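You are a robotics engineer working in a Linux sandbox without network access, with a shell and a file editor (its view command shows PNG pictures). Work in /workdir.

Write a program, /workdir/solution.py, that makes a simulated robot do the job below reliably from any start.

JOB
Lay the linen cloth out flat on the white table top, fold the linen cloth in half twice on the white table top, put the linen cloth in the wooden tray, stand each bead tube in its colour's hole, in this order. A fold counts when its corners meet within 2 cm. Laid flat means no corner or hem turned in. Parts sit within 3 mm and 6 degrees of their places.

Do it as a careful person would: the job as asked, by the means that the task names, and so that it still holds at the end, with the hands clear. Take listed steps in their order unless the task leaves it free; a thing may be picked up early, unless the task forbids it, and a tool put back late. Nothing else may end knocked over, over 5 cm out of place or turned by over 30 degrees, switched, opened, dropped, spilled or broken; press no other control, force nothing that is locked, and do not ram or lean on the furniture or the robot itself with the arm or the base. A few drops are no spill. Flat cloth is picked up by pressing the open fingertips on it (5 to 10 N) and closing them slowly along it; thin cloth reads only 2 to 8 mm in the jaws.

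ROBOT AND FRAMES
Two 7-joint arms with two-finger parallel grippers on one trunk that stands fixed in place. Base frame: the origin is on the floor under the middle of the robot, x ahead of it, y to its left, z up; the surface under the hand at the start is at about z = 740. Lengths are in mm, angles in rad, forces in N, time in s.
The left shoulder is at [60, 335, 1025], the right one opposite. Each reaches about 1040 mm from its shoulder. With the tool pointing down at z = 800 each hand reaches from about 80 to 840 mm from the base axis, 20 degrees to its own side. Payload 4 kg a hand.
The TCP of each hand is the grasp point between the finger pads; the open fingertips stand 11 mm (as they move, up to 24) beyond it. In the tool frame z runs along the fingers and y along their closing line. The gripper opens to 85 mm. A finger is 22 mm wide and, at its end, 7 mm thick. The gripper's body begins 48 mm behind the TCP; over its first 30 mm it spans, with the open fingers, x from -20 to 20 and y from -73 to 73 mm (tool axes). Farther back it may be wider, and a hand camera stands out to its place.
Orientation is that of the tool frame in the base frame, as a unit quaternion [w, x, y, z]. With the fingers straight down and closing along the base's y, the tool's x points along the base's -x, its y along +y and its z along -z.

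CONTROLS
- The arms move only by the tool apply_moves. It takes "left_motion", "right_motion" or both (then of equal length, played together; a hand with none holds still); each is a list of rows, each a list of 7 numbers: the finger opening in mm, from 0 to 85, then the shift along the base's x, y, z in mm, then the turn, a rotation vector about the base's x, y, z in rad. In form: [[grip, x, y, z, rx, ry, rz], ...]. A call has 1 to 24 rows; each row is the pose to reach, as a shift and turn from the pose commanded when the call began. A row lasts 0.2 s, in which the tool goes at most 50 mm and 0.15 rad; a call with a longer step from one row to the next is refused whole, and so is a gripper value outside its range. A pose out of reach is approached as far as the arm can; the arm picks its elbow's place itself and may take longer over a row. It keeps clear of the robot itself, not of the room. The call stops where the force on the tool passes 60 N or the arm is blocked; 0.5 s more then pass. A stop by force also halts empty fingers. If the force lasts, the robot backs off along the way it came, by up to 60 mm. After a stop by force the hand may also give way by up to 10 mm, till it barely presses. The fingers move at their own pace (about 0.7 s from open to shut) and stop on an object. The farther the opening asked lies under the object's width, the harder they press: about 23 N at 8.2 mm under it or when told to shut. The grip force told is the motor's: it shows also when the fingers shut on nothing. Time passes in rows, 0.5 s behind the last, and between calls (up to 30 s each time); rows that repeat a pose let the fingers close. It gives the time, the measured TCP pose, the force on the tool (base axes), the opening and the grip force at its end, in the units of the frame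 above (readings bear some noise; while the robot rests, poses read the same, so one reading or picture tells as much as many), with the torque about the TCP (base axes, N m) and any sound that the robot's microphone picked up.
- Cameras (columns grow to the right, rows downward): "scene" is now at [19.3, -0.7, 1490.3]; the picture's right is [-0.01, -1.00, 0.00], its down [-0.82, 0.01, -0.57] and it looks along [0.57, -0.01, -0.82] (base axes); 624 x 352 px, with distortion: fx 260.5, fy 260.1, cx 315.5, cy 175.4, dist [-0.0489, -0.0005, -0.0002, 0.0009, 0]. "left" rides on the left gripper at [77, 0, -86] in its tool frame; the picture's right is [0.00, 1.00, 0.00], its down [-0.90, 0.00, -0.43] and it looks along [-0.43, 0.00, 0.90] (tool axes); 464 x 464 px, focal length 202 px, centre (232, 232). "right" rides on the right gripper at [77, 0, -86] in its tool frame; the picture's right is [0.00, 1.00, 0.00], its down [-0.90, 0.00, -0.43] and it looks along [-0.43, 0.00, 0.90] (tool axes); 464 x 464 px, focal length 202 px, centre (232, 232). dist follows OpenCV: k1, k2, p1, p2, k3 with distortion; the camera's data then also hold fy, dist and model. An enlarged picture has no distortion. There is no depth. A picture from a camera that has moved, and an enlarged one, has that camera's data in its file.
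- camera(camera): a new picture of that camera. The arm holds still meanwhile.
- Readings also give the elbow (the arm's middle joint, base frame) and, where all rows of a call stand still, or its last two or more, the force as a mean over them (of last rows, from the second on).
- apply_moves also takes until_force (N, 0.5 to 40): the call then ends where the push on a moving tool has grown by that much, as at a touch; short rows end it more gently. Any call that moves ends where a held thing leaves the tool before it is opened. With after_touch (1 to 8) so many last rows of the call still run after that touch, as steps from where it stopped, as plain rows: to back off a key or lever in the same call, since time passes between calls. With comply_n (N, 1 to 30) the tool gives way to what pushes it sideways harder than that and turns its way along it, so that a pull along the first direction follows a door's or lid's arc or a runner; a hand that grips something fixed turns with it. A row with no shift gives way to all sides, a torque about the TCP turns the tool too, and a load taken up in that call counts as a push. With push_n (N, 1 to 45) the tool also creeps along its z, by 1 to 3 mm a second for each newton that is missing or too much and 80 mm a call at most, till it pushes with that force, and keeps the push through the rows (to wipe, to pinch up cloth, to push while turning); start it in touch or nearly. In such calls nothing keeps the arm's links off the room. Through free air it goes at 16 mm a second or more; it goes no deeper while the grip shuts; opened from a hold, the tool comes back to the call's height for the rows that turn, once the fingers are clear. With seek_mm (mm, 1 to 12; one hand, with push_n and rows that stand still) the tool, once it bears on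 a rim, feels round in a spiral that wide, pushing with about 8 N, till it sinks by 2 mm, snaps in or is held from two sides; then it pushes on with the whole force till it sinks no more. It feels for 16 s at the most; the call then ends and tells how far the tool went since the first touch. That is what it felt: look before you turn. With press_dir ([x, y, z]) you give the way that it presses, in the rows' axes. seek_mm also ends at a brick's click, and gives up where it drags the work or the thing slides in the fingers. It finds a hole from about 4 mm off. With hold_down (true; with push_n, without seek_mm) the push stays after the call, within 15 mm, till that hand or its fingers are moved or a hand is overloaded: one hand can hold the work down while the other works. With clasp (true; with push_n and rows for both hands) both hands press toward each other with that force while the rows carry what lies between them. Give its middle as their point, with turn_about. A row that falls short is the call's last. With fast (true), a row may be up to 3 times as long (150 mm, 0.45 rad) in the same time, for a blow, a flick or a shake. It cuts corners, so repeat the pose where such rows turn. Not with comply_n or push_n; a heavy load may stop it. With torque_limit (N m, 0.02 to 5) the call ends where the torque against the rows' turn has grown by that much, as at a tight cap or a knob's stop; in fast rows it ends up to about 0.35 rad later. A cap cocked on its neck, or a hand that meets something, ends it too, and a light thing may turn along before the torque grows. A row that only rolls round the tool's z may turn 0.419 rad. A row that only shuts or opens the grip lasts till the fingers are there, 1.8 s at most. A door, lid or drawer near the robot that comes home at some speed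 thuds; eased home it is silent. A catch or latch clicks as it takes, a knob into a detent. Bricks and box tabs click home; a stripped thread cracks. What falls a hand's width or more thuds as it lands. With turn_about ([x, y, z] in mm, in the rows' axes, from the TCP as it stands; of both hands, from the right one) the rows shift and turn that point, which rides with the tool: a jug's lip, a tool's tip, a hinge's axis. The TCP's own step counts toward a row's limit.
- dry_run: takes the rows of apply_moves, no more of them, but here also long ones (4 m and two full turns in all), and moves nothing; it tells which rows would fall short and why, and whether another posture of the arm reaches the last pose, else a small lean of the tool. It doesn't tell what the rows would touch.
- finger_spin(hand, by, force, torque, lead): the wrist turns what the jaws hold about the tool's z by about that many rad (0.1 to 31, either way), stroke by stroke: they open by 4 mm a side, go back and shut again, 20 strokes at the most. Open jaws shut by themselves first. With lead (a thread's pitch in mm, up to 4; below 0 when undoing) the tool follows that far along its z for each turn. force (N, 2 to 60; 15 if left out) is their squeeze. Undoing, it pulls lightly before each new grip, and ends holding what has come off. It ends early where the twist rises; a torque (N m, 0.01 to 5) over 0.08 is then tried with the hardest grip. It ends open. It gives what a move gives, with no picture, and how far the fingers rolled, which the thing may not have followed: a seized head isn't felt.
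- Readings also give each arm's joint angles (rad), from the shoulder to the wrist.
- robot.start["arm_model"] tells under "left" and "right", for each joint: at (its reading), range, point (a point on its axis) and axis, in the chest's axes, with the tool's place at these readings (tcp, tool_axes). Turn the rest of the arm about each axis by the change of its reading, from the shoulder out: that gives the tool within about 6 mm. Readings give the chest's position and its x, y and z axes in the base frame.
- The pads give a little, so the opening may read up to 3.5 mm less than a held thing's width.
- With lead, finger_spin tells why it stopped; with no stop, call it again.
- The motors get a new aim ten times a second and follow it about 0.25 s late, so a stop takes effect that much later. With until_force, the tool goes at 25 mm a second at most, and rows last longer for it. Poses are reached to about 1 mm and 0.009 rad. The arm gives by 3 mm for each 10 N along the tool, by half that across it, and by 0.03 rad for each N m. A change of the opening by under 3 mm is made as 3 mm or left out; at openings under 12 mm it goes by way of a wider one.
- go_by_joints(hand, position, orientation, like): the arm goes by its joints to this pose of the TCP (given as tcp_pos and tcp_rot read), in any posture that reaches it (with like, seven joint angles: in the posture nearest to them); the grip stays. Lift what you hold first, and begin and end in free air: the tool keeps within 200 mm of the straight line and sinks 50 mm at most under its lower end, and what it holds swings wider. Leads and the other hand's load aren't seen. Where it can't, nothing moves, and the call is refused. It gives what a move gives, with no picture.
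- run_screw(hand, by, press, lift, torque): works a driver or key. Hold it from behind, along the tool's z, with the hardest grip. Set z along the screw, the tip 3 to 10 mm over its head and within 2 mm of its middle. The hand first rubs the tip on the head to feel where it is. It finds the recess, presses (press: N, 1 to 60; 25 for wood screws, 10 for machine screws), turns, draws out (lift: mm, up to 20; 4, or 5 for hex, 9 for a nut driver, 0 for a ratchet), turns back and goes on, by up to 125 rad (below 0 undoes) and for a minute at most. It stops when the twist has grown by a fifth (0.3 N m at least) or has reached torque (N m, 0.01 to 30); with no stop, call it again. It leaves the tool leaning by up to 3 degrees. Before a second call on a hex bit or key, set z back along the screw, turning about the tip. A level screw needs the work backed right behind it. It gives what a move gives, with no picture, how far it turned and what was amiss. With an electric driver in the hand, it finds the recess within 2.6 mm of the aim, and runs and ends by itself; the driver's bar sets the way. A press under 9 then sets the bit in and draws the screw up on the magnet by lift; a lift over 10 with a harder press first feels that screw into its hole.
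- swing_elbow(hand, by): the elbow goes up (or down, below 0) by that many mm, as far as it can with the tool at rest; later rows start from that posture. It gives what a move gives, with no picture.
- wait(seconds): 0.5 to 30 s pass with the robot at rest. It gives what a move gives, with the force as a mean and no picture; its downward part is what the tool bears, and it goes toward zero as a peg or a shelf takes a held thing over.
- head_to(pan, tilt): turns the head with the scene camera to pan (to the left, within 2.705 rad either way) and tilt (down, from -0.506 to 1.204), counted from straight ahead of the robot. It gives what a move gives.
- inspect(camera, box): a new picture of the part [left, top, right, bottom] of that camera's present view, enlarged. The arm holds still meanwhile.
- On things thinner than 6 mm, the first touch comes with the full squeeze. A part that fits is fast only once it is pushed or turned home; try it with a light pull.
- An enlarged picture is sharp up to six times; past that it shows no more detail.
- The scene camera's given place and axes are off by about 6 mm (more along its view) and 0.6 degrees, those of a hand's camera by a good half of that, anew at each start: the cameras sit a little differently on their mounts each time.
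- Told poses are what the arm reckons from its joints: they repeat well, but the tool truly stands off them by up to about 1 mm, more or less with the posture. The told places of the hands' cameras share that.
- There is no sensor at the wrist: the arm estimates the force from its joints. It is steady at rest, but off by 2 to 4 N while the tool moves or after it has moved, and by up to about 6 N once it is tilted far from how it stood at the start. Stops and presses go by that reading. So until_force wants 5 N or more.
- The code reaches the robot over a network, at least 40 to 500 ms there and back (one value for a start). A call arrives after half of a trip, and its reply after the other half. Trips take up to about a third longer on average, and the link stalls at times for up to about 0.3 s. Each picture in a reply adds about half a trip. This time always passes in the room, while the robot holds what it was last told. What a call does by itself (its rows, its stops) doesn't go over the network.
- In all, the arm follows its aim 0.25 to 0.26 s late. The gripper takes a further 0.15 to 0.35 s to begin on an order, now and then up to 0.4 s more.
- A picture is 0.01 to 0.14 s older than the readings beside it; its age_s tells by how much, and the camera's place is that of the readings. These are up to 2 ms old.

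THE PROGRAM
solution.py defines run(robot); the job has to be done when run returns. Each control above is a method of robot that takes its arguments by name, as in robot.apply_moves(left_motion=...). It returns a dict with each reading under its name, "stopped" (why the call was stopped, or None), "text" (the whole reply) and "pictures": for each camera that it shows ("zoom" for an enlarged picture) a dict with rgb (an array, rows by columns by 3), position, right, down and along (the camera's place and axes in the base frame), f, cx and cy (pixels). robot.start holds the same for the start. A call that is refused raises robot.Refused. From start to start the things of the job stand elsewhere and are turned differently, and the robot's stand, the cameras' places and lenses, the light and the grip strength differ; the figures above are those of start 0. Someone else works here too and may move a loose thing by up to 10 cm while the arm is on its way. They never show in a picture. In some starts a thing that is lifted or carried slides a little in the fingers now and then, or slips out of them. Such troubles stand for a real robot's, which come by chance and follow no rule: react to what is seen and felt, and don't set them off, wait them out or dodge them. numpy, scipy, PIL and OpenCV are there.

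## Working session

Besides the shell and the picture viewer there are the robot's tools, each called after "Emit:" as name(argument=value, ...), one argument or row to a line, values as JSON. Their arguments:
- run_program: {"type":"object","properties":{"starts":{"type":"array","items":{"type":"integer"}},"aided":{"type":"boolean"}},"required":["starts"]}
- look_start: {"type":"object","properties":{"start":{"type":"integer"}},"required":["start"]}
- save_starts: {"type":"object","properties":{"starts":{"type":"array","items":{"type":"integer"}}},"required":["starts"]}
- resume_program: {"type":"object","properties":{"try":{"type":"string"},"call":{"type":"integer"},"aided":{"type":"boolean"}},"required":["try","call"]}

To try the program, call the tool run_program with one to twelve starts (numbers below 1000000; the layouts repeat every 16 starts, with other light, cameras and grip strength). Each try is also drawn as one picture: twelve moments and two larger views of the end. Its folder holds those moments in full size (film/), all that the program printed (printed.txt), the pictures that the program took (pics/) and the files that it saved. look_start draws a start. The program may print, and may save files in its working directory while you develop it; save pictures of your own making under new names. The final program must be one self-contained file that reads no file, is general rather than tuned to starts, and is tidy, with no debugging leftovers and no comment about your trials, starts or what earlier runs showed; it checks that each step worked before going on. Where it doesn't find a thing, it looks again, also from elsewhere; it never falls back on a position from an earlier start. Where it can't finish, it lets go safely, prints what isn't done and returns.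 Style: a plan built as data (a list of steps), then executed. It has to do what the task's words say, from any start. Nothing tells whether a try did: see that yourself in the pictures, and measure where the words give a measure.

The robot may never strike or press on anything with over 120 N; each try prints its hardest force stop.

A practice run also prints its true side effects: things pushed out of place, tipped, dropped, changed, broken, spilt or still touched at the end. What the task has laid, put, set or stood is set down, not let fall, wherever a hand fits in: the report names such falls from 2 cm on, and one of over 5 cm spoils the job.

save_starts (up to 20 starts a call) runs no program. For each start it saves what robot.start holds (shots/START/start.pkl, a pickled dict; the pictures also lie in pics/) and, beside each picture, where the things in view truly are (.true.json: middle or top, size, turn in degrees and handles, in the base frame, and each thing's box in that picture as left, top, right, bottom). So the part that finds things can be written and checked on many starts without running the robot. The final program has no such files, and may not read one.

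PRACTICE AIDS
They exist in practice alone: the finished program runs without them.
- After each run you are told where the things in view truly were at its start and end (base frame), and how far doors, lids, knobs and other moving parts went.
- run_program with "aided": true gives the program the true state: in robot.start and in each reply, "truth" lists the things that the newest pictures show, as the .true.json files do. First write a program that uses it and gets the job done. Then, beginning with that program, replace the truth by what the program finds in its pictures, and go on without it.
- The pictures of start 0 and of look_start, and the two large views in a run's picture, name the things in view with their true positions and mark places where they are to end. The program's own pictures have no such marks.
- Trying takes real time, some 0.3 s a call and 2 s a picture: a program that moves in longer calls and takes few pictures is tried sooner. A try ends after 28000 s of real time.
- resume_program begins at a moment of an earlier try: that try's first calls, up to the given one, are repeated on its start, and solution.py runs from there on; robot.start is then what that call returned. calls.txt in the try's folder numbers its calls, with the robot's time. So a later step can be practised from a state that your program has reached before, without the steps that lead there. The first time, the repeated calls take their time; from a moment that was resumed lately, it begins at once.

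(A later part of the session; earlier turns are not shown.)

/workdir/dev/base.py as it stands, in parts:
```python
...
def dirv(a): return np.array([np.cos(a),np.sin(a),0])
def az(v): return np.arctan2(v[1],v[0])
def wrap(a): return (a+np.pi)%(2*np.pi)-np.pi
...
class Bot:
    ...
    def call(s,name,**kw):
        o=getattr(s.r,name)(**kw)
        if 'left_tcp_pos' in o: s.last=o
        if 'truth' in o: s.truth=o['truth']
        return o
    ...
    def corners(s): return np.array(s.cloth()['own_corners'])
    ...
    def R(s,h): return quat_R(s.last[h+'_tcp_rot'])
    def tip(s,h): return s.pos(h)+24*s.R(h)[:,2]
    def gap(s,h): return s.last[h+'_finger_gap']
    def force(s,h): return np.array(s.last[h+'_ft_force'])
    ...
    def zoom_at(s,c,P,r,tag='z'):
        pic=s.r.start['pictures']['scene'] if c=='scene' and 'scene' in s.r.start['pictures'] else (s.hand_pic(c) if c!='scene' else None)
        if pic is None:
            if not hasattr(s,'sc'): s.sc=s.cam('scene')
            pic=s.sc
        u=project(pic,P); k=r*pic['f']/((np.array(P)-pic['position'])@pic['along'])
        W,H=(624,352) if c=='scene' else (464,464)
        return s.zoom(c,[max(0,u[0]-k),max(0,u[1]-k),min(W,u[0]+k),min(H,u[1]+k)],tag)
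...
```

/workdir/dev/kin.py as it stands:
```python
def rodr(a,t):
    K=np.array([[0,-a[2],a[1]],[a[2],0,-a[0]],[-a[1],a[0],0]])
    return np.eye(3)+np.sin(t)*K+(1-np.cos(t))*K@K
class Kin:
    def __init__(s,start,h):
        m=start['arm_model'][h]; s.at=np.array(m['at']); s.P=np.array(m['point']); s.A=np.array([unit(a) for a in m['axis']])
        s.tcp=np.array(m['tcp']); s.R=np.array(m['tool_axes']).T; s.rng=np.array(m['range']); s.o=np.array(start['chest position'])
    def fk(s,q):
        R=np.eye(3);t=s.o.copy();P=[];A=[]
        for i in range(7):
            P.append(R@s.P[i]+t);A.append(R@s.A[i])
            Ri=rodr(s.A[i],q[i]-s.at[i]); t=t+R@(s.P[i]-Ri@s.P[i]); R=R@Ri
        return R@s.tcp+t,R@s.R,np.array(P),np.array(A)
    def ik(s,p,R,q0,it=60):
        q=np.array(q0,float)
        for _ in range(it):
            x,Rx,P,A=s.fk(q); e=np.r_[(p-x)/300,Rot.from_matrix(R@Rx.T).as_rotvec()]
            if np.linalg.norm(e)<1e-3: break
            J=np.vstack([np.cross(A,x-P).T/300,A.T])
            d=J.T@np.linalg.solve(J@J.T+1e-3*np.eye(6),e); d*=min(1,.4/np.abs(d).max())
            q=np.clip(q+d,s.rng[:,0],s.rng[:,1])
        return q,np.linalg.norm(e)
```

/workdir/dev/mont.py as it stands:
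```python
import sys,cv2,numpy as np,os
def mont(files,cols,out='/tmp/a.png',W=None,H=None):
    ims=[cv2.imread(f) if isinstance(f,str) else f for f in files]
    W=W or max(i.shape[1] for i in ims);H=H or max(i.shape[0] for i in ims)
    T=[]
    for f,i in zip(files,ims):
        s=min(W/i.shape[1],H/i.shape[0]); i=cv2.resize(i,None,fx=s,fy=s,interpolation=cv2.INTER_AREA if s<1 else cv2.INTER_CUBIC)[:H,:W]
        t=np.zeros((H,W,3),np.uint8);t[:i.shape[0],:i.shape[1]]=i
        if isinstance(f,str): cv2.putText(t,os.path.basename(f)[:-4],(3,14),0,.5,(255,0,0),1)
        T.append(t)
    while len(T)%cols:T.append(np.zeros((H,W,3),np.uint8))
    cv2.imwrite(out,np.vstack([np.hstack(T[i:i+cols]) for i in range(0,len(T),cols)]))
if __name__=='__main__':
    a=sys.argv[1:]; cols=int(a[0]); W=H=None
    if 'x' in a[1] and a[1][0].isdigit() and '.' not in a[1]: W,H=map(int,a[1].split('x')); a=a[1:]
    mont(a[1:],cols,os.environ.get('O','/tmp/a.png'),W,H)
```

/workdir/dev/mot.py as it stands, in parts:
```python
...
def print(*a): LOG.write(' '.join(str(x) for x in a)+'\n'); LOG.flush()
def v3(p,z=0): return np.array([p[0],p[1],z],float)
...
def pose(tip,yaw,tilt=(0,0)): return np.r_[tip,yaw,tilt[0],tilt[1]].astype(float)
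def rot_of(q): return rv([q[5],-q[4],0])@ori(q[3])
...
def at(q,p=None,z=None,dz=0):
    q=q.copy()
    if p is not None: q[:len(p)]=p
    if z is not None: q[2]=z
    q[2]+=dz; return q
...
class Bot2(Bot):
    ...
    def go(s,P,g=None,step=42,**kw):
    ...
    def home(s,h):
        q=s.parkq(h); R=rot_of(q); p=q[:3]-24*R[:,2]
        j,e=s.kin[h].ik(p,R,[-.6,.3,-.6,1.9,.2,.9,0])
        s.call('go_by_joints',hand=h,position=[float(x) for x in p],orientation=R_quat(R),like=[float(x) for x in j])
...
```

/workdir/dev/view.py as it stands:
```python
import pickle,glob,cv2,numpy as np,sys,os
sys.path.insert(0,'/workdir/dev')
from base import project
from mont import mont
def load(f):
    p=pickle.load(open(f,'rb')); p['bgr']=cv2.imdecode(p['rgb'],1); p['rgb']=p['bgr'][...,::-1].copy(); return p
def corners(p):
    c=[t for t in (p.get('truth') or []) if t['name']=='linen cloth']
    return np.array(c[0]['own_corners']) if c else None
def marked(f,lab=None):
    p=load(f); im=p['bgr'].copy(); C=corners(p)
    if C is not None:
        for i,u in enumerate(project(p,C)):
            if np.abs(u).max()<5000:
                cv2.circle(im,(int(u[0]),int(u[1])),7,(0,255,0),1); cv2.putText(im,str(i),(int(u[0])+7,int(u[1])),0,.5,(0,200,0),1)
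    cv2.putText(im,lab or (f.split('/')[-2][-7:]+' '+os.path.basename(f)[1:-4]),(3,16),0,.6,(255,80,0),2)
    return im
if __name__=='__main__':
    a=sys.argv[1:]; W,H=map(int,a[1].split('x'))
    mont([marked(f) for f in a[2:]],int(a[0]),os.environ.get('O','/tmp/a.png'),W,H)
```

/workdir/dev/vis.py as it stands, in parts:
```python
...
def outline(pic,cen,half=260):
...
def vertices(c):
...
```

```bash
cd /workdir; for d in runs/006*; do echo $d; grep -v '^    ' $d/log.txt | cut -c1-200 ; done; python3 dev/view.py 6 310x260 runs/006*/d*.pkl
```

```text
runs/006_start3
survey t18/21 L[574, 161, 1010] f[-1, 0, 0] g85.3 R[430, -200, 980] f[2, 0, -2] g85.3 [[594, 188, 759], [635, 125, 741], [608, 78, 741], [745, 173, 741]] 0.23
area 16826.571717760868
refined [746. 151.] 110 (14, 31) [ 7.3372e+02  1.6128e+02  7.4000e+02 -4.2000e-01  0.0000e+00 -0.0000e+00]
pinch t32/54 L[736, 160, 743] f[-1, -2, 7] g3.5 R[429, -200, 980] f[2, 1, -2] g85.3 [[594, 187, 759], [635, 125, 741], [619, 92, 741], [752, 167, 741]] 0.23
refined [620.  90.] 88 (19, 82) [6.3549e+02 9.1850e+01 7.4000e+02 5.0000e-02 3.0000e-02 0.0000e+00]
  SHORT right 34 0.0 ['right_joint angles: [0.527, 1.264, -0.543, 0.518, 0.541, 1.405, -0.744]', 'right hand out of reach, approached as far as the arm can: row 4 (row 4: the arm would meet the other 
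pinch t41/89 L[734, 161, 754] f[-2, -2, 3] g3.2 R[634, 92, 777] f[2, 1, -1] g26.5 [[594, 184, 757], [635, 125, 741], [621, 92, 741], [752, 174, 741]] 0.23
up t42/96 L[734, 162, 853] f[1, -1, 1] g3.2 R[635, 91, 877] f[0, 0, -2] g0.0 [[599, 177, 754], [650, 132, 741], [657, 90, 741], [756, 163, 816]] 0.21
lifted t46/118 L[620, 257, 1030] f[-2, 0, 0] g3.2 R[621, 77, 1030] f[0, 0, -2] g0.0 [[618, 181, 814], [600, 285, 749], [628, 178, 891], [602, 259, 991]] 0.12
w200 t47/122 L[621, 269, 1031] f[-2, 0, 0] g3.2 R[621, 69, 1031] f[1, 0, -2] g0.0 [[623, 197, 814], [601, 305, 751], [626, 195, 890], [604, 270, 992]] 0.12
w210 t48/127 L[621, 273, 1029] f[-1, 0, 1] g3.2 R[621, 63, 1030] f[1, 0, -2] g0.0 [[620, 200, 814], [610, 307, 749], [631, 194, 890], [604, 274, 990]] 0.12
w220 t49/132 L[620, 278, 1029] f[-1, -1, 2] g3.2 R[621, 58, 1029] f[0, -1, -2] g0.0 [[621, 206, 813], [607, 313, 749], [627, 203, 889], [603, 280, 990]] 0.11
w230 t50/136 L[621, 283, 1030] f[-1, -1, 1] g3.2 R[621, 53, 1031] f[1, 2, -2] g0.0 [[624, 209, 814], [611, 318, 750], [632, 205, 891], [604, 285, 991]] 0.12
w240 t51/139 L[621, 288, 1030] f[-1, -1, 0] g3.2 R[621, 48, 1029] f[2, 2, -2] g0.0 [[624, 216, 813], [608, 324, 750], [631, 212, 890], [604, 289, 991]] 0.11
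w250 t52/143 L[622, 294, 1030] f[-2, 1, 1] g3.2 R[621, 44, 1031] f[2, 1, -3] g0.0 [[626, 222, 813], [607, 330, 750], [634, 217, 890], [604, 295, 991]] 0.11
w260 t53/146 L[620, 298, 1030] f[-1, 0, 3] g3.2 R[621, 38, 1029] f[3, 1, -4] g0.0 [[625, 226, 813], [604, 333, 750], [632, 221, 890], [603, 299, 991]] 0.12
laid t59/185 L[471, 291, 750] f[0, 0, 1] g3.2 R[472, 43, 750] f[3, 1, -2] g0.0 [[691, 212, 741], [714, 333, 744], [619, 217, 747], [499, 309, 740]] 0.38
released t62/194 L[471, 292, 870] f[-1, 1, 0] g30.5 R[471, 43, 871] f[2, 1, -3] g30.0 [[691, 211, 741], [714, 333, 744], [619, 216, 747], [504, 311, 741]] 0.39
survey t66/200 L[505, 196, 1009] f[-2, 1, 0] g85.3 R[430, -200, 979] f[0, 1, -3] g84.8 [[691, 211, 741], [714, 333, 744], [619, 216, 747], [504, 311, 741]] 0.39
area 29857.48148485872
refined [713. 336.] 94 (55, 82) [6.9719e+02 3.3292e+02 7.4000e+02 1.8000e-01 0.0000e+00 0.0000e+00]
pinch t80/245 L[698, 333, 742] f[2, 2, 7] g1.6 R[430, -200, 979] f[1, 1, -2] g84.8 [[691, 209, 741], [719, 335, 740], [619, 216, 747], [504, 311, 741]] 0.38
refined [687. 207.] 86 (100, 46) [6.7583e+02 2.1766e+02 7.4000e+02 1.2000e-01 5.4000e-01 7.0000e-02]
pinch t91/272 L[696, 333, 752] f[-1, -1, 3] g0.0 R[677, 221, 747] f[0, 0, 7] g1.6 [[685, 222, 747], [721, 338, 744], [620, 211, 749], [506, 311, 741]] 0.39
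  SHORT right 13 0.02 ['right_joint angles: [0.646, 1.075, -0.23, 0.838, 0.288, 0.752, -0.744]']
up t92/277 L[697, 332, 852] f[0, 1, 1] g0.0 R[675, 217, 834] f[-1, 2, -3] g1.6 [[683, 219, 833], [731, 344, 744], [621, 210, 809], [526, 284, 740]] 0.35
lifted t96/297 L[620, 258, 1030] f[-2, -1, 0] g0.0 R[621, 78, 1031] f[2, 1, -2] g1.6 [[622, 75, 1026], [581, 42, 788], [673, 78, 783], [633, 88, 803]] 0.12
w200 t96/301 L[621, 269, 1030] f[-1, 1, 0] g0.0 R[620, 69, 1031] f[1, 2, -1] g1.6 [[621, 65, 1025], [588, 17, 788], [674, 69, 781], [634, 75, 802]] 0.13
w210 t97/305 L[621, 273, 1030] f[-1, 0, 2] g0.0 R[621, 63, 1030] f[0, 1, -2] g1.6 [[621, 59, 1024], [585, 18, 787], [671, 66, 780], [630, 74, 801]] 0.13
w220 t98/310 L[620, 277, 1030] f[-2, 1, 2] g0.0 R[622, 57, 1029] f[0, 0, -3] g1.6 [[623, 54, 1024], [583, 19, 786], [674, 62, 779], [633, 70, 800]] 0.13
w230 t99/315 L[622, 283, 1030] f[0, 0, 2] g0.0 R[620, 54, 1030] f[0, 1, -2] g1.6 [[621, 50, 1025], [580, 18, 786], [671, 54, 780], [632, 64, 801]] 0.13
w240 t100/319 L[621, 288, 1030] f[0, 1, 2] g0.0 R[621, 48, 1030] f[2, 2, -2] g1.6 [[622, 44, 1025], [581, 10, 787], [674, 51, 781], [634, 58, 801]] 0.13
w250 t101/325 L[621, 293, 1030] f[-1, -1, 1] g0.0 R[621, 43, 1029] f[4, 2, -2] g1.6 [[622, 39, 1024], [580, 8, 785], [673, 46, 779], [634, 54, 800]] 0.13
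w260 t102/330 L[621, 298, 1030] f[0, -2, 1] g0.0 R[621, 38, 1030] f[4, 2, -2] g1.6 [[621, 35, 1025], [579, 3, 787], [673, 40, 780], [633, 49, 801]] 0.13
laid t108/367 L[470, 292, 750] f[-1, 0, 1] g0.0 R[471, 44, 750] f[2, 1, -1] g1.6 [[472, 40, 745], [701, -9, 742], [711, 74, 754], [660, 40, 753]] 0.31
released t112/373 L[471, 293, 869] f[0, 0, 1] g30.0 R[472, 44, 870] f[2, 0, -2] g29.7 [[467, 37, 744], [702, -9, 742], [711, 73, 753], [660, 40, 753]] 0.31
area 22147.678783649622
end t117/379 L[504, 195, 1009] f[-1, 0, 0] g85.3 R[430, -200, 980] f[2, 1, -3] g84.8 [[467, 37, 744], [702, -9, 742], [711, 73, 753], [660, 40, 753]] 0.31
runs/006_start4
survey t17/19 L[481, 192, 1009] f[0, 1, 0] g85.3 R[430, -200, 980] f[1, 0, 0] g85.3 [[488, 203, 762], [552, 154, 741], [514, 107, 741], [656, 209, 741]] 0.23
area 16975.120754885134
refined [664. 195.] 98 (88, 16) [6.4756e+02 1.9364e+02 7.4000e+02 5.0000e-01 0.0000e+00 0.0000e+00]
pinch t29/58 L[649, 194, 743] f[0, 2, 7] g4.3 R[430, -200, 980] f[1, 1, 0] g85.3 [[490, 212, 774], [552, 154, 742], [526, 123, 741], [664, 204, 740]] 0.23
refined [529. 125.] 96 (16, 73) [5.4537e+02 1.2629e+02 7.4000e+02 4.0000e-02 0.0000e+00 0.0000e+00]
pinch t41/116 L[649, 194, 743] f[0, 2, 7] g4.3 R[546, 127, 743] f[2, 0, 7] g3.2 [[494, 194, 766], [554, 151, 740], [517, 114, 753], [664, 204, 740]] 0.23
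up t43/126 L[647, 193, 838] f[-1, 2, 0] g1.7 R[545, 126, 837] f[2, 1, 0] g2.0 [[480, 255, 741], [559, 118, 741], [516, 114, 835], [706, 216, 810]] 0.29
  SHORT left 18 0.04 ['left_joint angles: [0.033, 0.368, -0.037, 1.384, -0.017, 1.239, -2.185]']
  SHORT right 17 0.04 ['right_joint angles: [0.471, 0.815, -0.778, 0.81, 0.59, 1.363, -0.272]']
lifted t46/143 L[569, 289, 1031] f[-1, -23, 0] g1.7 R[563, 145, 1033] f[3, 25, -2] g2.0 [[532, 187, 804], [574, 167, 932], [549, 118, 1025], [538, 357, 1012]] 0.18
stopped stopped in row 1 (left hand): the arm was blocked; the commanded pose is now the measured one
w200 t48/149 L[569, 269, 1033] f[-1, -2, 0] g1.7 R[566, 127, 1033] f[0, 6, 0] g2.0 [[523, 161, 805], [573, 144, 930], [552, 100, 1025], [529, 331, 1015]] 0.22
stopped stopped in row 2 (left hand): the arm was blocked; the commanded pose is now the measured one
w210 t49/155 L[568, 278, 1033] f[0, -3, -1] g1.7 R[561, 135, 1034] f[1, 7, 0] g2.0 [[524, 169, 806], [567, 156, 933], [548, 108, 1026], [529, 340, 1014]] 0.21
stopped stopped in row 2 (left hand): the arm was blocked; the commanded pose is now the measured one
w220 t51/161 L[568, 273, 1033] f[-1, -3, 1] g1.7 R[560, 130, 1033] f[0, 7, -1] g2.0 [[518, 165, 806], [566, 151, 932], [547, 103, 1025], [528, 335, 1014]] 0.22
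stopped stopped in row 2 (left hand): the arm was blocked; the commanded pose is now the measured one
w230 t52/167 L[568, 267, 1035] f[-1, -2, 0] g1.7 R[563, 124, 1035] f[1, 7, 0] g2.0 [[517, 158, 807], [569, 144, 933], [549, 98, 1026], [525, 326, 1016]] 0.23
stopped stopped in row 2 (left hand): the arm was blocked; the commanded pose is now the measured one
w240 t53/173 L[570, 263, 1036] f[-1, -5, -1] g1.7 R[562, 120, 1035] f[2, 6, -1] g2.0 [[522, 154, 805], [565, 140, 933], [549, 93, 1027], [527, 323, 1016]] 0.22
stopped stopped in row 3 (left hand): the arm was blocked; the commanded pose is now the measured one
w250 t55/179 L[570, 259, 1036] f[0, -4, 0] g1.7 R[563, 116, 1035] f[3, 6, 1] g2.0 [[521, 148, 806], [562, 134, 932], [550, 90, 1027], [529, 319, 1015]] 0.23
stopped stopped in row 3 (left hand): the arm was blocked; the commanded pose is now the measured one
w260 t56/185 L[571, 256, 1039] f[-2, -4, 0] g1.7 R[562, 113, 1037] f[2, 6, -1] g2.0 [[519, 146, 808], [559, 129, 933], [548, 86, 1028], [531, 316, 1017]] 0.23
stopped stopped in row 9 (left hand): the arm was blocked; the commanded pose is now the measured one
laid t58/196 L[707, 263, 1035] f[-2, -4, 0] g1.7 R[696, 121, 1033] f[1, 6, 0] g2.0 [[646, 169, 807], [707, 152, 934], [685, 97, 1015], [670, 327, 1015]] 0.22
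released t66/210 L[707, 267, 1152] f[-1, 1, 0] g29.6 R[695, 119, 1150] f[2, 2, -2] g29.9 [[657, 156, 741], [738, 148, 741], [736, 111, 765], [701, 335, 741]] 0.35
survey t71/219 L[453, 239, 1010] f[0, 1, 2] g85.3 R[431, -200, 981] f[1, 2, 0] g85.3 [[657, 156, 741], [738, 148, 741], [736, 111, 765], [701, 335, 741]] 0.35
area 15039.080373931065
refined [701. 337.] 95 (67, 94) [703.92 320.9  740.    -1.32   0.    -0.  ]
pinch t81/240 L[705, 320, 741] f[-2, 1, 7] g0.0 R[431, -200, 981] f[1, 1, 0] g85.3 [[657, 156, 741], [738, 148, 741], [735, 113, 763], [700, 336, 740]] 0.35
refined [706.  82.] 118 (28, 31) [7.0564e+02 9.7500e+01 7.4000e+02 1.5200e+00 2.0000e-02 3.6000e-01]
pinch t94/279 L[705, 320, 741] f[-2, 1, 6] g0.0 R[708, 98, 745] f[0, 1, 7] g5.2 [[658, 151, 741], [736, 143, 741], [739, 111, 761], [700, 337, 740]] 0.35
stopped stopped in row 3 (right hand): the held thing left the tool; the commanded pose is now the measured one
up t95/284 L[704, 320, 835] f[0, 1, 0] g0.0 R[706, 97, 836] f[2, 2, -1] g0.0 [[658, 151, 741], [736, 142, 741], [738, 111, 761], [703, 340, 741]] 0.37
lifted t97/286 L[570, 308, 1030] f[0, 0, 1] g0.0 R[570, 128, 1030] f[1, 2, -2] g0.0 [[658, 151, 741], [736, 142, 741], [738, 111, 761], [703, 340, 741]] 0.37
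w200 t98/287 L[570, 317, 1030] f[-2, -1, 1] g0.0 R[570, 118, 1030] f[0, 2, 0] g0.0 [[658, 151, 741], [736, 142, 741], [738, 111, 761], [703, 340, 741]] 0.37
w210 t99/288 L[570, 323, 1030] f[-2, 1, 1] g0.0 R[571, 113, 1030] f[1, 2, 0] g0.0 [[658, 151, 741], [736, 142, 741], [738, 111, 761], [703, 340, 741]] 0.37
w220 t100/289 L[570, 328, 1029] f[0, 1, 0] g0.0 R[569, 108, 1030] f[1, 1, 0] g0.0 [[658, 151, 741], [736, 142, 741], [738, 111, 761], [703, 340, 741]] 0.37
w230 t100/291 L[570, 333, 1031] f[-1, 0, 0] g0.0 R[570, 103, 1030] f[0, 1, -1] g0.0 [[658, 151, 741], [736, 142, 741], [738, 111, 761], [703, 340, 741]] 0.37
w240 t101/292 L[569, 338, 1030] f[0, 0, 0] g0.0 R[570, 99, 1030] f[1, 2, 0] g0.0 [[658, 151, 741], [736, 142, 741], [738, 111, 761], [703, 340, 741]] 0.37
w250 t102/293 L[570, 343, 1030] f[-1, 0, -1] g0.0 R[570, 92, 1030] f[1, 1, -1] g0.0 [[658, 151, 741], [736, 142, 741], [738, 111, 761], [703, 340, 741]] 0.37
w260 t103/294 L[570, 348, 1030] f[-1, 1, 0] g0.0 R[570, 89, 1030] f[2, 2, -1] g0.0 [[658, 151, 741], [736, 142, 741], [738, 111, 761], [703, 340, 741]] 0.37
laid t109/304 L[420, 343, 750] f[-1, 1, 1] g0.0 R[421, 93, 751] f[1, 2, -2] g0.0 [[658, 151, 741], [736, 142, 741], [738, 111, 761], [703, 340, 741]] 0.37
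released t112/307 L[420, 342, 870] f[0, 1, 0] g29.9 R[420, 94, 871] f[1, 1, 0] g29.9 [[658, 151, 741], [736, 142, 741], [738, 111, 761], [703, 340, 741]] 0.37
area 15316.301240023691
end t114/312 L[451, 241, 1009] f[-1, 1, 1] g85.3 R[431, -200, 980] f[1, 2, 1] g84.7 [[658, 151, 741], [736, 142, 741], [738, 111, 761], [703, 340, 741]] 0.37
runs/006_start7
survey t18/19 L[474, 221, 1009] f[-1, 2, 0] g85.2 R[430, -200, 980] f[0, -1, -1] g85.2 [[555, 320, 741], [534, 204, 743], [505, 167, 741], [665, 238, 741]] 0.31
area 22727.754607887808
refined [552. 322.] 86 (73, 76) [546.79 306.48 740.     1.22   0.     0.  ]
pinch t36/53 L[547, 306, 741] f[-3, 1, 7] g1.7 R[430, -200, 980] f[0, 0, 0] g85.2 [[552, 322, 740], [534, 204, 743], [504, 166, 741], [671, 237, 741]] 0.3
refined [669. 241.] 93 (82, 100) [6.5777e+02 2.2921e+02 7.4000e+02 9.0000e-01 2.4000e-01 3.0000e-01]
pinch t52/103 L[546, 307, 753] f[-1, 0, 0] g1.7 R[660, 229, 745] f[1, -2, 7] g0.0 [[552, 322, 752], [534, 204, 743], [504, 164, 741], [675, 236, 748]] 0.3
  SHORT right 6 0.01 ['right_joint angles: [0.543, 1.129, -0.642, 0.829, 0.756, 0.859, -0.197]']
up t54/111 L[546, 307, 853] f[-3, 0, 0] g1.7 R[658, 228, 839] f[1, -1, 0] g0.0 [[552, 322, 852], [534, 206, 742], [501, 164, 741], [698, 232, 741]] 0.33
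lifted t59/129 L[570, 308, 1029] f[-1, 1, -1] g1.7 R[570, 128, 1030] f[1, 0, 0] g0.0 [[561, 322, 1025], [578, 353, 797], [566, 145, 741], [589, 361, 790]] 0.21
w200 t60/134 L[570, 318, 1030] f[-2, 0, 0] g1.7 R[570, 118, 1030] f[0, 0, 0] g0.0 [[561, 332, 1026], [568, 366, 800], [566, 157, 741], [580, 377, 793]] 0.21
w210 t61/138 L[570, 323, 1030] f[-2, 1, 0] g1.7 R[569, 113, 1029] f[1, 0, 0] g0.0 [[561, 337, 1025], [564, 369, 799], [567, 160, 741], [576, 380, 792]] 0.21
w220 t62/141 L[570, 328, 1030] f[-2, -1, 2] g1.7 R[570, 108, 1031] f[0, 2, -1] g0.0 [[561, 341, 1025], [568, 376, 799], [568, 165, 741], [579, 386, 792]] 0.21
w230 t63/145 L[570, 333, 1030] f[-1, 0, 0] g1.7 R[570, 103, 1030] f[0, 1, 0] g0.0 [[561, 346, 1026], [566, 379, 799], [568, 169, 741], [578, 389, 792]] 0.21
w240 t65/148 L[571, 338, 1030] f[-1, 0, 0] g1.7 R[569, 98, 1030] f[1, 0, -1] g0.0 [[561, 352, 1025], [570, 387, 799], [569, 176, 741], [583, 397, 792]] 0.21
w250 t66/151 L[570, 343, 1030] f[-2, -2, 1] g1.7 R[570, 92, 1030] f[1, -1, -1] g0.0 [[560, 357, 1026], [566, 390, 799], [570, 181, 741], [577, 400, 792]] 0.21
w260 t67/154 L[570, 347, 1030] f[0, 0, 0] g1.7 R[570, 88, 1030] f[1, 0, 0] g0.0 [[560, 360, 1026], [566, 394, 799], [570, 184, 741], [578, 404, 792]] 0.21
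laid t82/213 L[420, 342, 750] f[0, 2, 0] g1.7 R[420, 94, 751] f[0, 1, -1] g0.0 [[411, 355, 745], [655, 358, 741], [549, 237, 741], [659, 390, 741]] 0.3
released t84/219 L[420, 342, 870] f[-2, 0, -1] g29.5 R[420, 93, 871] f[1, -1, -2] g30.0 [[413, 355, 744], [655, 358, 741], [549, 237, 741], [658, 391, 741]] 0.31
survey t90/228 L[452, 240, 1009] f[-1, 2, 0] g85.2 R[430, -200, 980] f[0, 0, 0] g85.2 [[413, 355, 744], [655, 358, 741], [549, 237, 741], [658, 391, 741]] 0.31
area 23234.726219724966
refined [657. 394.] 76 (55, 49) [654.11 378.36 740.     1.52   0.     0.  ]
pinch t106/259 L[655, 379, 741] f[-1, 0, 7] g1.7 R[430, -199, 980] f[1, -1, 0] g85.2 [[415, 356, 743], [656, 358, 740], [549, 237, 741], [657, 394, 740]] 0.3
refined [549. 240.] 88 (37, 91) [5.5948e+02 2.5249e+02 7.4000e+02 8.5000e-01 1.6000e-01 1.8000e-01]
pinch t117/289 L[655, 379, 741] f[-3, 2, 7] g1.7 R[559, 254, 742] f[-1, 0, 6] g1.7 [[416, 354, 743], [656, 358, 740], [547, 242, 747], [657, 394, 740]] 0.29
  SHORT right 8 0.01 ['right_joint angles: [0.625, 1.134, -0.759, 0.817, 0.794, 1.075, -0.342]']
up t119/298 L[653, 378, 837] f[-3, 0, 0] g0.0 R[559, 251, 835] f[0, 0, -1] g1.7 [[426, 325, 741], [649, 329, 741], [547, 239, 838], [652, 366, 743]] 0.24
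lifted t121/308 L[570, 308, 1030] f[-1, 1, 0] g0.0 R[571, 127, 1030] f[2, -1, 0] g1.7 [[539, 216, 741], [591, 57, 808], [557, 115, 1034], [626, 25, 827]] 0.15
w200 t122/313 L[570, 318, 1030] f[-1, 0, 0] g0.0 R[569, 118, 1029] f[0, 0, 1] g1.7 [[536, 214, 741], [566, 94, 796], [556, 107, 1033], [570, 74, 800]] 0.12
w210 t123/318 L[571, 323, 1030] f[-1, 1, 0] g0.0 R[570, 113, 1030] f[0, -1, 1] g1.7 [[536, 215, 741], [570, 97, 795], [557, 102, 1034], [577, 76, 798]] 0.12
w220 t124/323 L[570, 328, 1030] f[-1, 0, 1] g0.0 R[571, 107, 1031] f[1, 1, 0] g1.7 [[536, 215, 741], [572, 91, 795], [558, 96, 1035], [580, 71, 798]] 0.12
w230 t126/328 L[569, 333, 1030] f[-1, 0, 1] g0.0 R[570, 104, 1030] f[1, -1, -1] g1.7 [[536, 215, 741], [573, 85, 794], [556, 92, 1034], [580, 64, 797]] 0.13
w240 t127/332 L[571, 338, 1030] f[-1, 0, 0] g0.0 R[570, 98, 1029] f[1, 0, 1] g1.7 [[537, 215, 741], [571, 76, 794], [557, 86, 1034], [580, 54, 798]] 0.13
w250 t128/336 L[570, 343, 1030] f[-2, -1, -1] g0.0 R[570, 93, 1030] f[1, 0, 0] g1.7 [[537, 216, 741], [570, 71, 794], [557, 81, 1035], [577, 50, 798]] 0.13
w260 t129/340 L[570, 348, 1030] f[-3, 0, 1] g0.0 R[570, 89, 1030] f[0, 1, 0] g1.7 [[537, 215, 741], [572, 63, 794], [557, 77, 1035], [581, 41, 799]] 0.14
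laid t137/374 L[419, 342, 750] f[0, 1, 2] g0.0 R[420, 93, 750] f[0, -1, 0] g1.7 [[549, 116, 741], [673, 84, 762], [408, 82, 757], [676, 95, 766]] 0.28
released t140/381 L[419, 342, 870] f[-2, -1, 2] g30.0 R[420, 94, 871] f[2, 0, -3] g29.5 [[549, 116, 741], [673, 84, 762], [404, 86, 745], [676, 96, 766]] 0.29
area 21955.438336499246
end t145/387 L[452, 239, 1009] f[-1, 1, -1] g85.2 R[430, -200, 979] f[1, 0, -3] g84.7 [[549, 116, 741], [673, 84, 762], [404, 86, 745], [676, 96, 766]] 0.29
```

View /tmp/a.png

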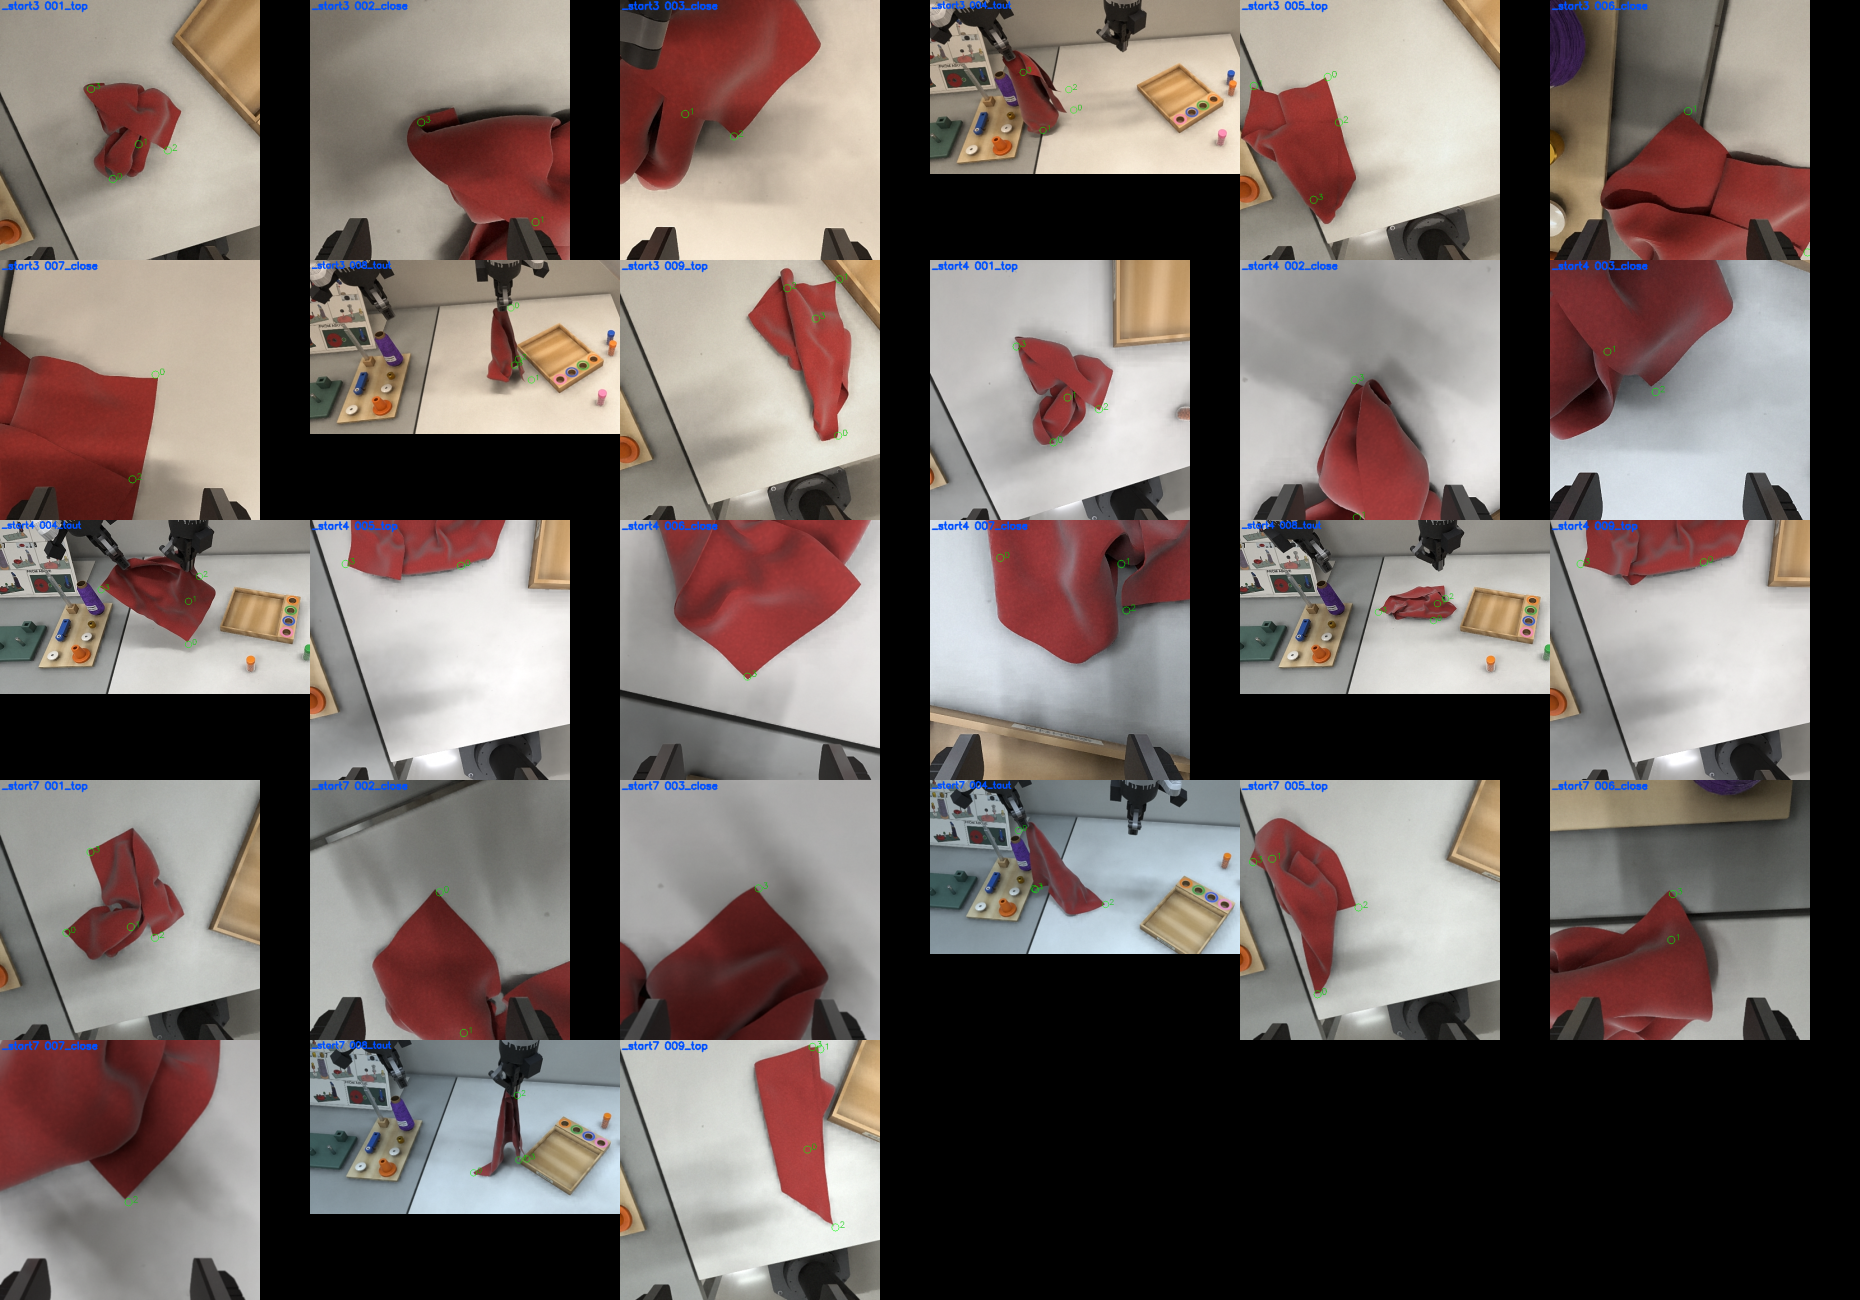

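```bash
cd /workdir; cat > /tmp/exp.py <<'E'
def run(robot):
    b=Bot2(robot); rng=np.random.default_rng(int(robot.start['pictures']['scene']['rgb'].astype(int).sum()))
    b.home('left'); h='left'
    for k in range(10):
        i=(0,3)[k%2]; C=b.corners(); tip=C[i,:2]
        depth=rng.choice([16,22,28]); g=float(rng.choice([24,32,44])); st=rng.choice([4,10]); f=float(rng.choice([6,10])); lean=rng.choice([0,0,.35])
        yaw=1.1
        q=pose(v3(tip,740),yaw); R=rot_of(q)
        b.go({h:[at(b.q(h),z=max(840,b.q(h)[2])),at(q,q[:3]-100*R[:,2]-35*R[:,0])]},g=60)
        pic=b.zoom_at(h,v3(tip,740),90,'close'); V=vertices(outline(pic,tip,110)); v=min(V,key=lambda w:np.linalg.norm(w['tip']-tip))
        err=v['tip']-tip
        if np.linalg.norm(err)>12: print('skip',err); continue
        p=tip+depth*v['into']; yaw=az(-v['into']); 
        if abs(wrap(yaw-.5))>1.7: yaw=wrap(yaw+np.pi)
        q=pose(v3(p,740),yaw,lean*dirv(yaw))
        b.go({h:[at(q,z=790),at(q,z=790),at(q,z=746+11*np.sin(lean))]},g=g)
        t0=b.last['clock']
        b.call('apply_moves',left_motion=[[g,0,0,0,0,0,0]]*3,push_n=f,press_dir=[0,0,-1]); f0=b.force(h)[2]; z0=b.tip(h)[2]
        b.call('apply_moves',left_motion=[[float(x),0,0,0,0,0,0] for x in [g]+list(np.arange(g-st,11,-st))+[0,0]],push_n=f,press_dir=[0,0,-1]); b.grip[h]=0
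        g1=b.gap(h); f1=b.force(h)[2]; dt=b.last['clock']-t0; c1=b.corners()[i]-b.tip(h)
        b.go({h:[at(q,z=800)]},step=20); g2=b.gap(h); c2=b.corners()[i]-b.tip(h)
        print('T',i,depth,g,st,f,lean,'|',round(v['angle']),np.round(err),round(C[i,2]),'|',round(f0,1),round(z0,1),round(f1,1),round(dt,1),'|',g1,g2,np.round(c1@rot_of(q)),np.round(c2@rot_of(q)))
        b.go({h:[at(q,z=748)]},step=20); b.go({h:[b.q(h)]*3+[at(b.q(h),dz=90)]},g=30)
E
cat dev/base.py dev/kin.py dev/vis.py dev/mot.py /tmp/exp.py > solution.py
```

```text
(no output)
```

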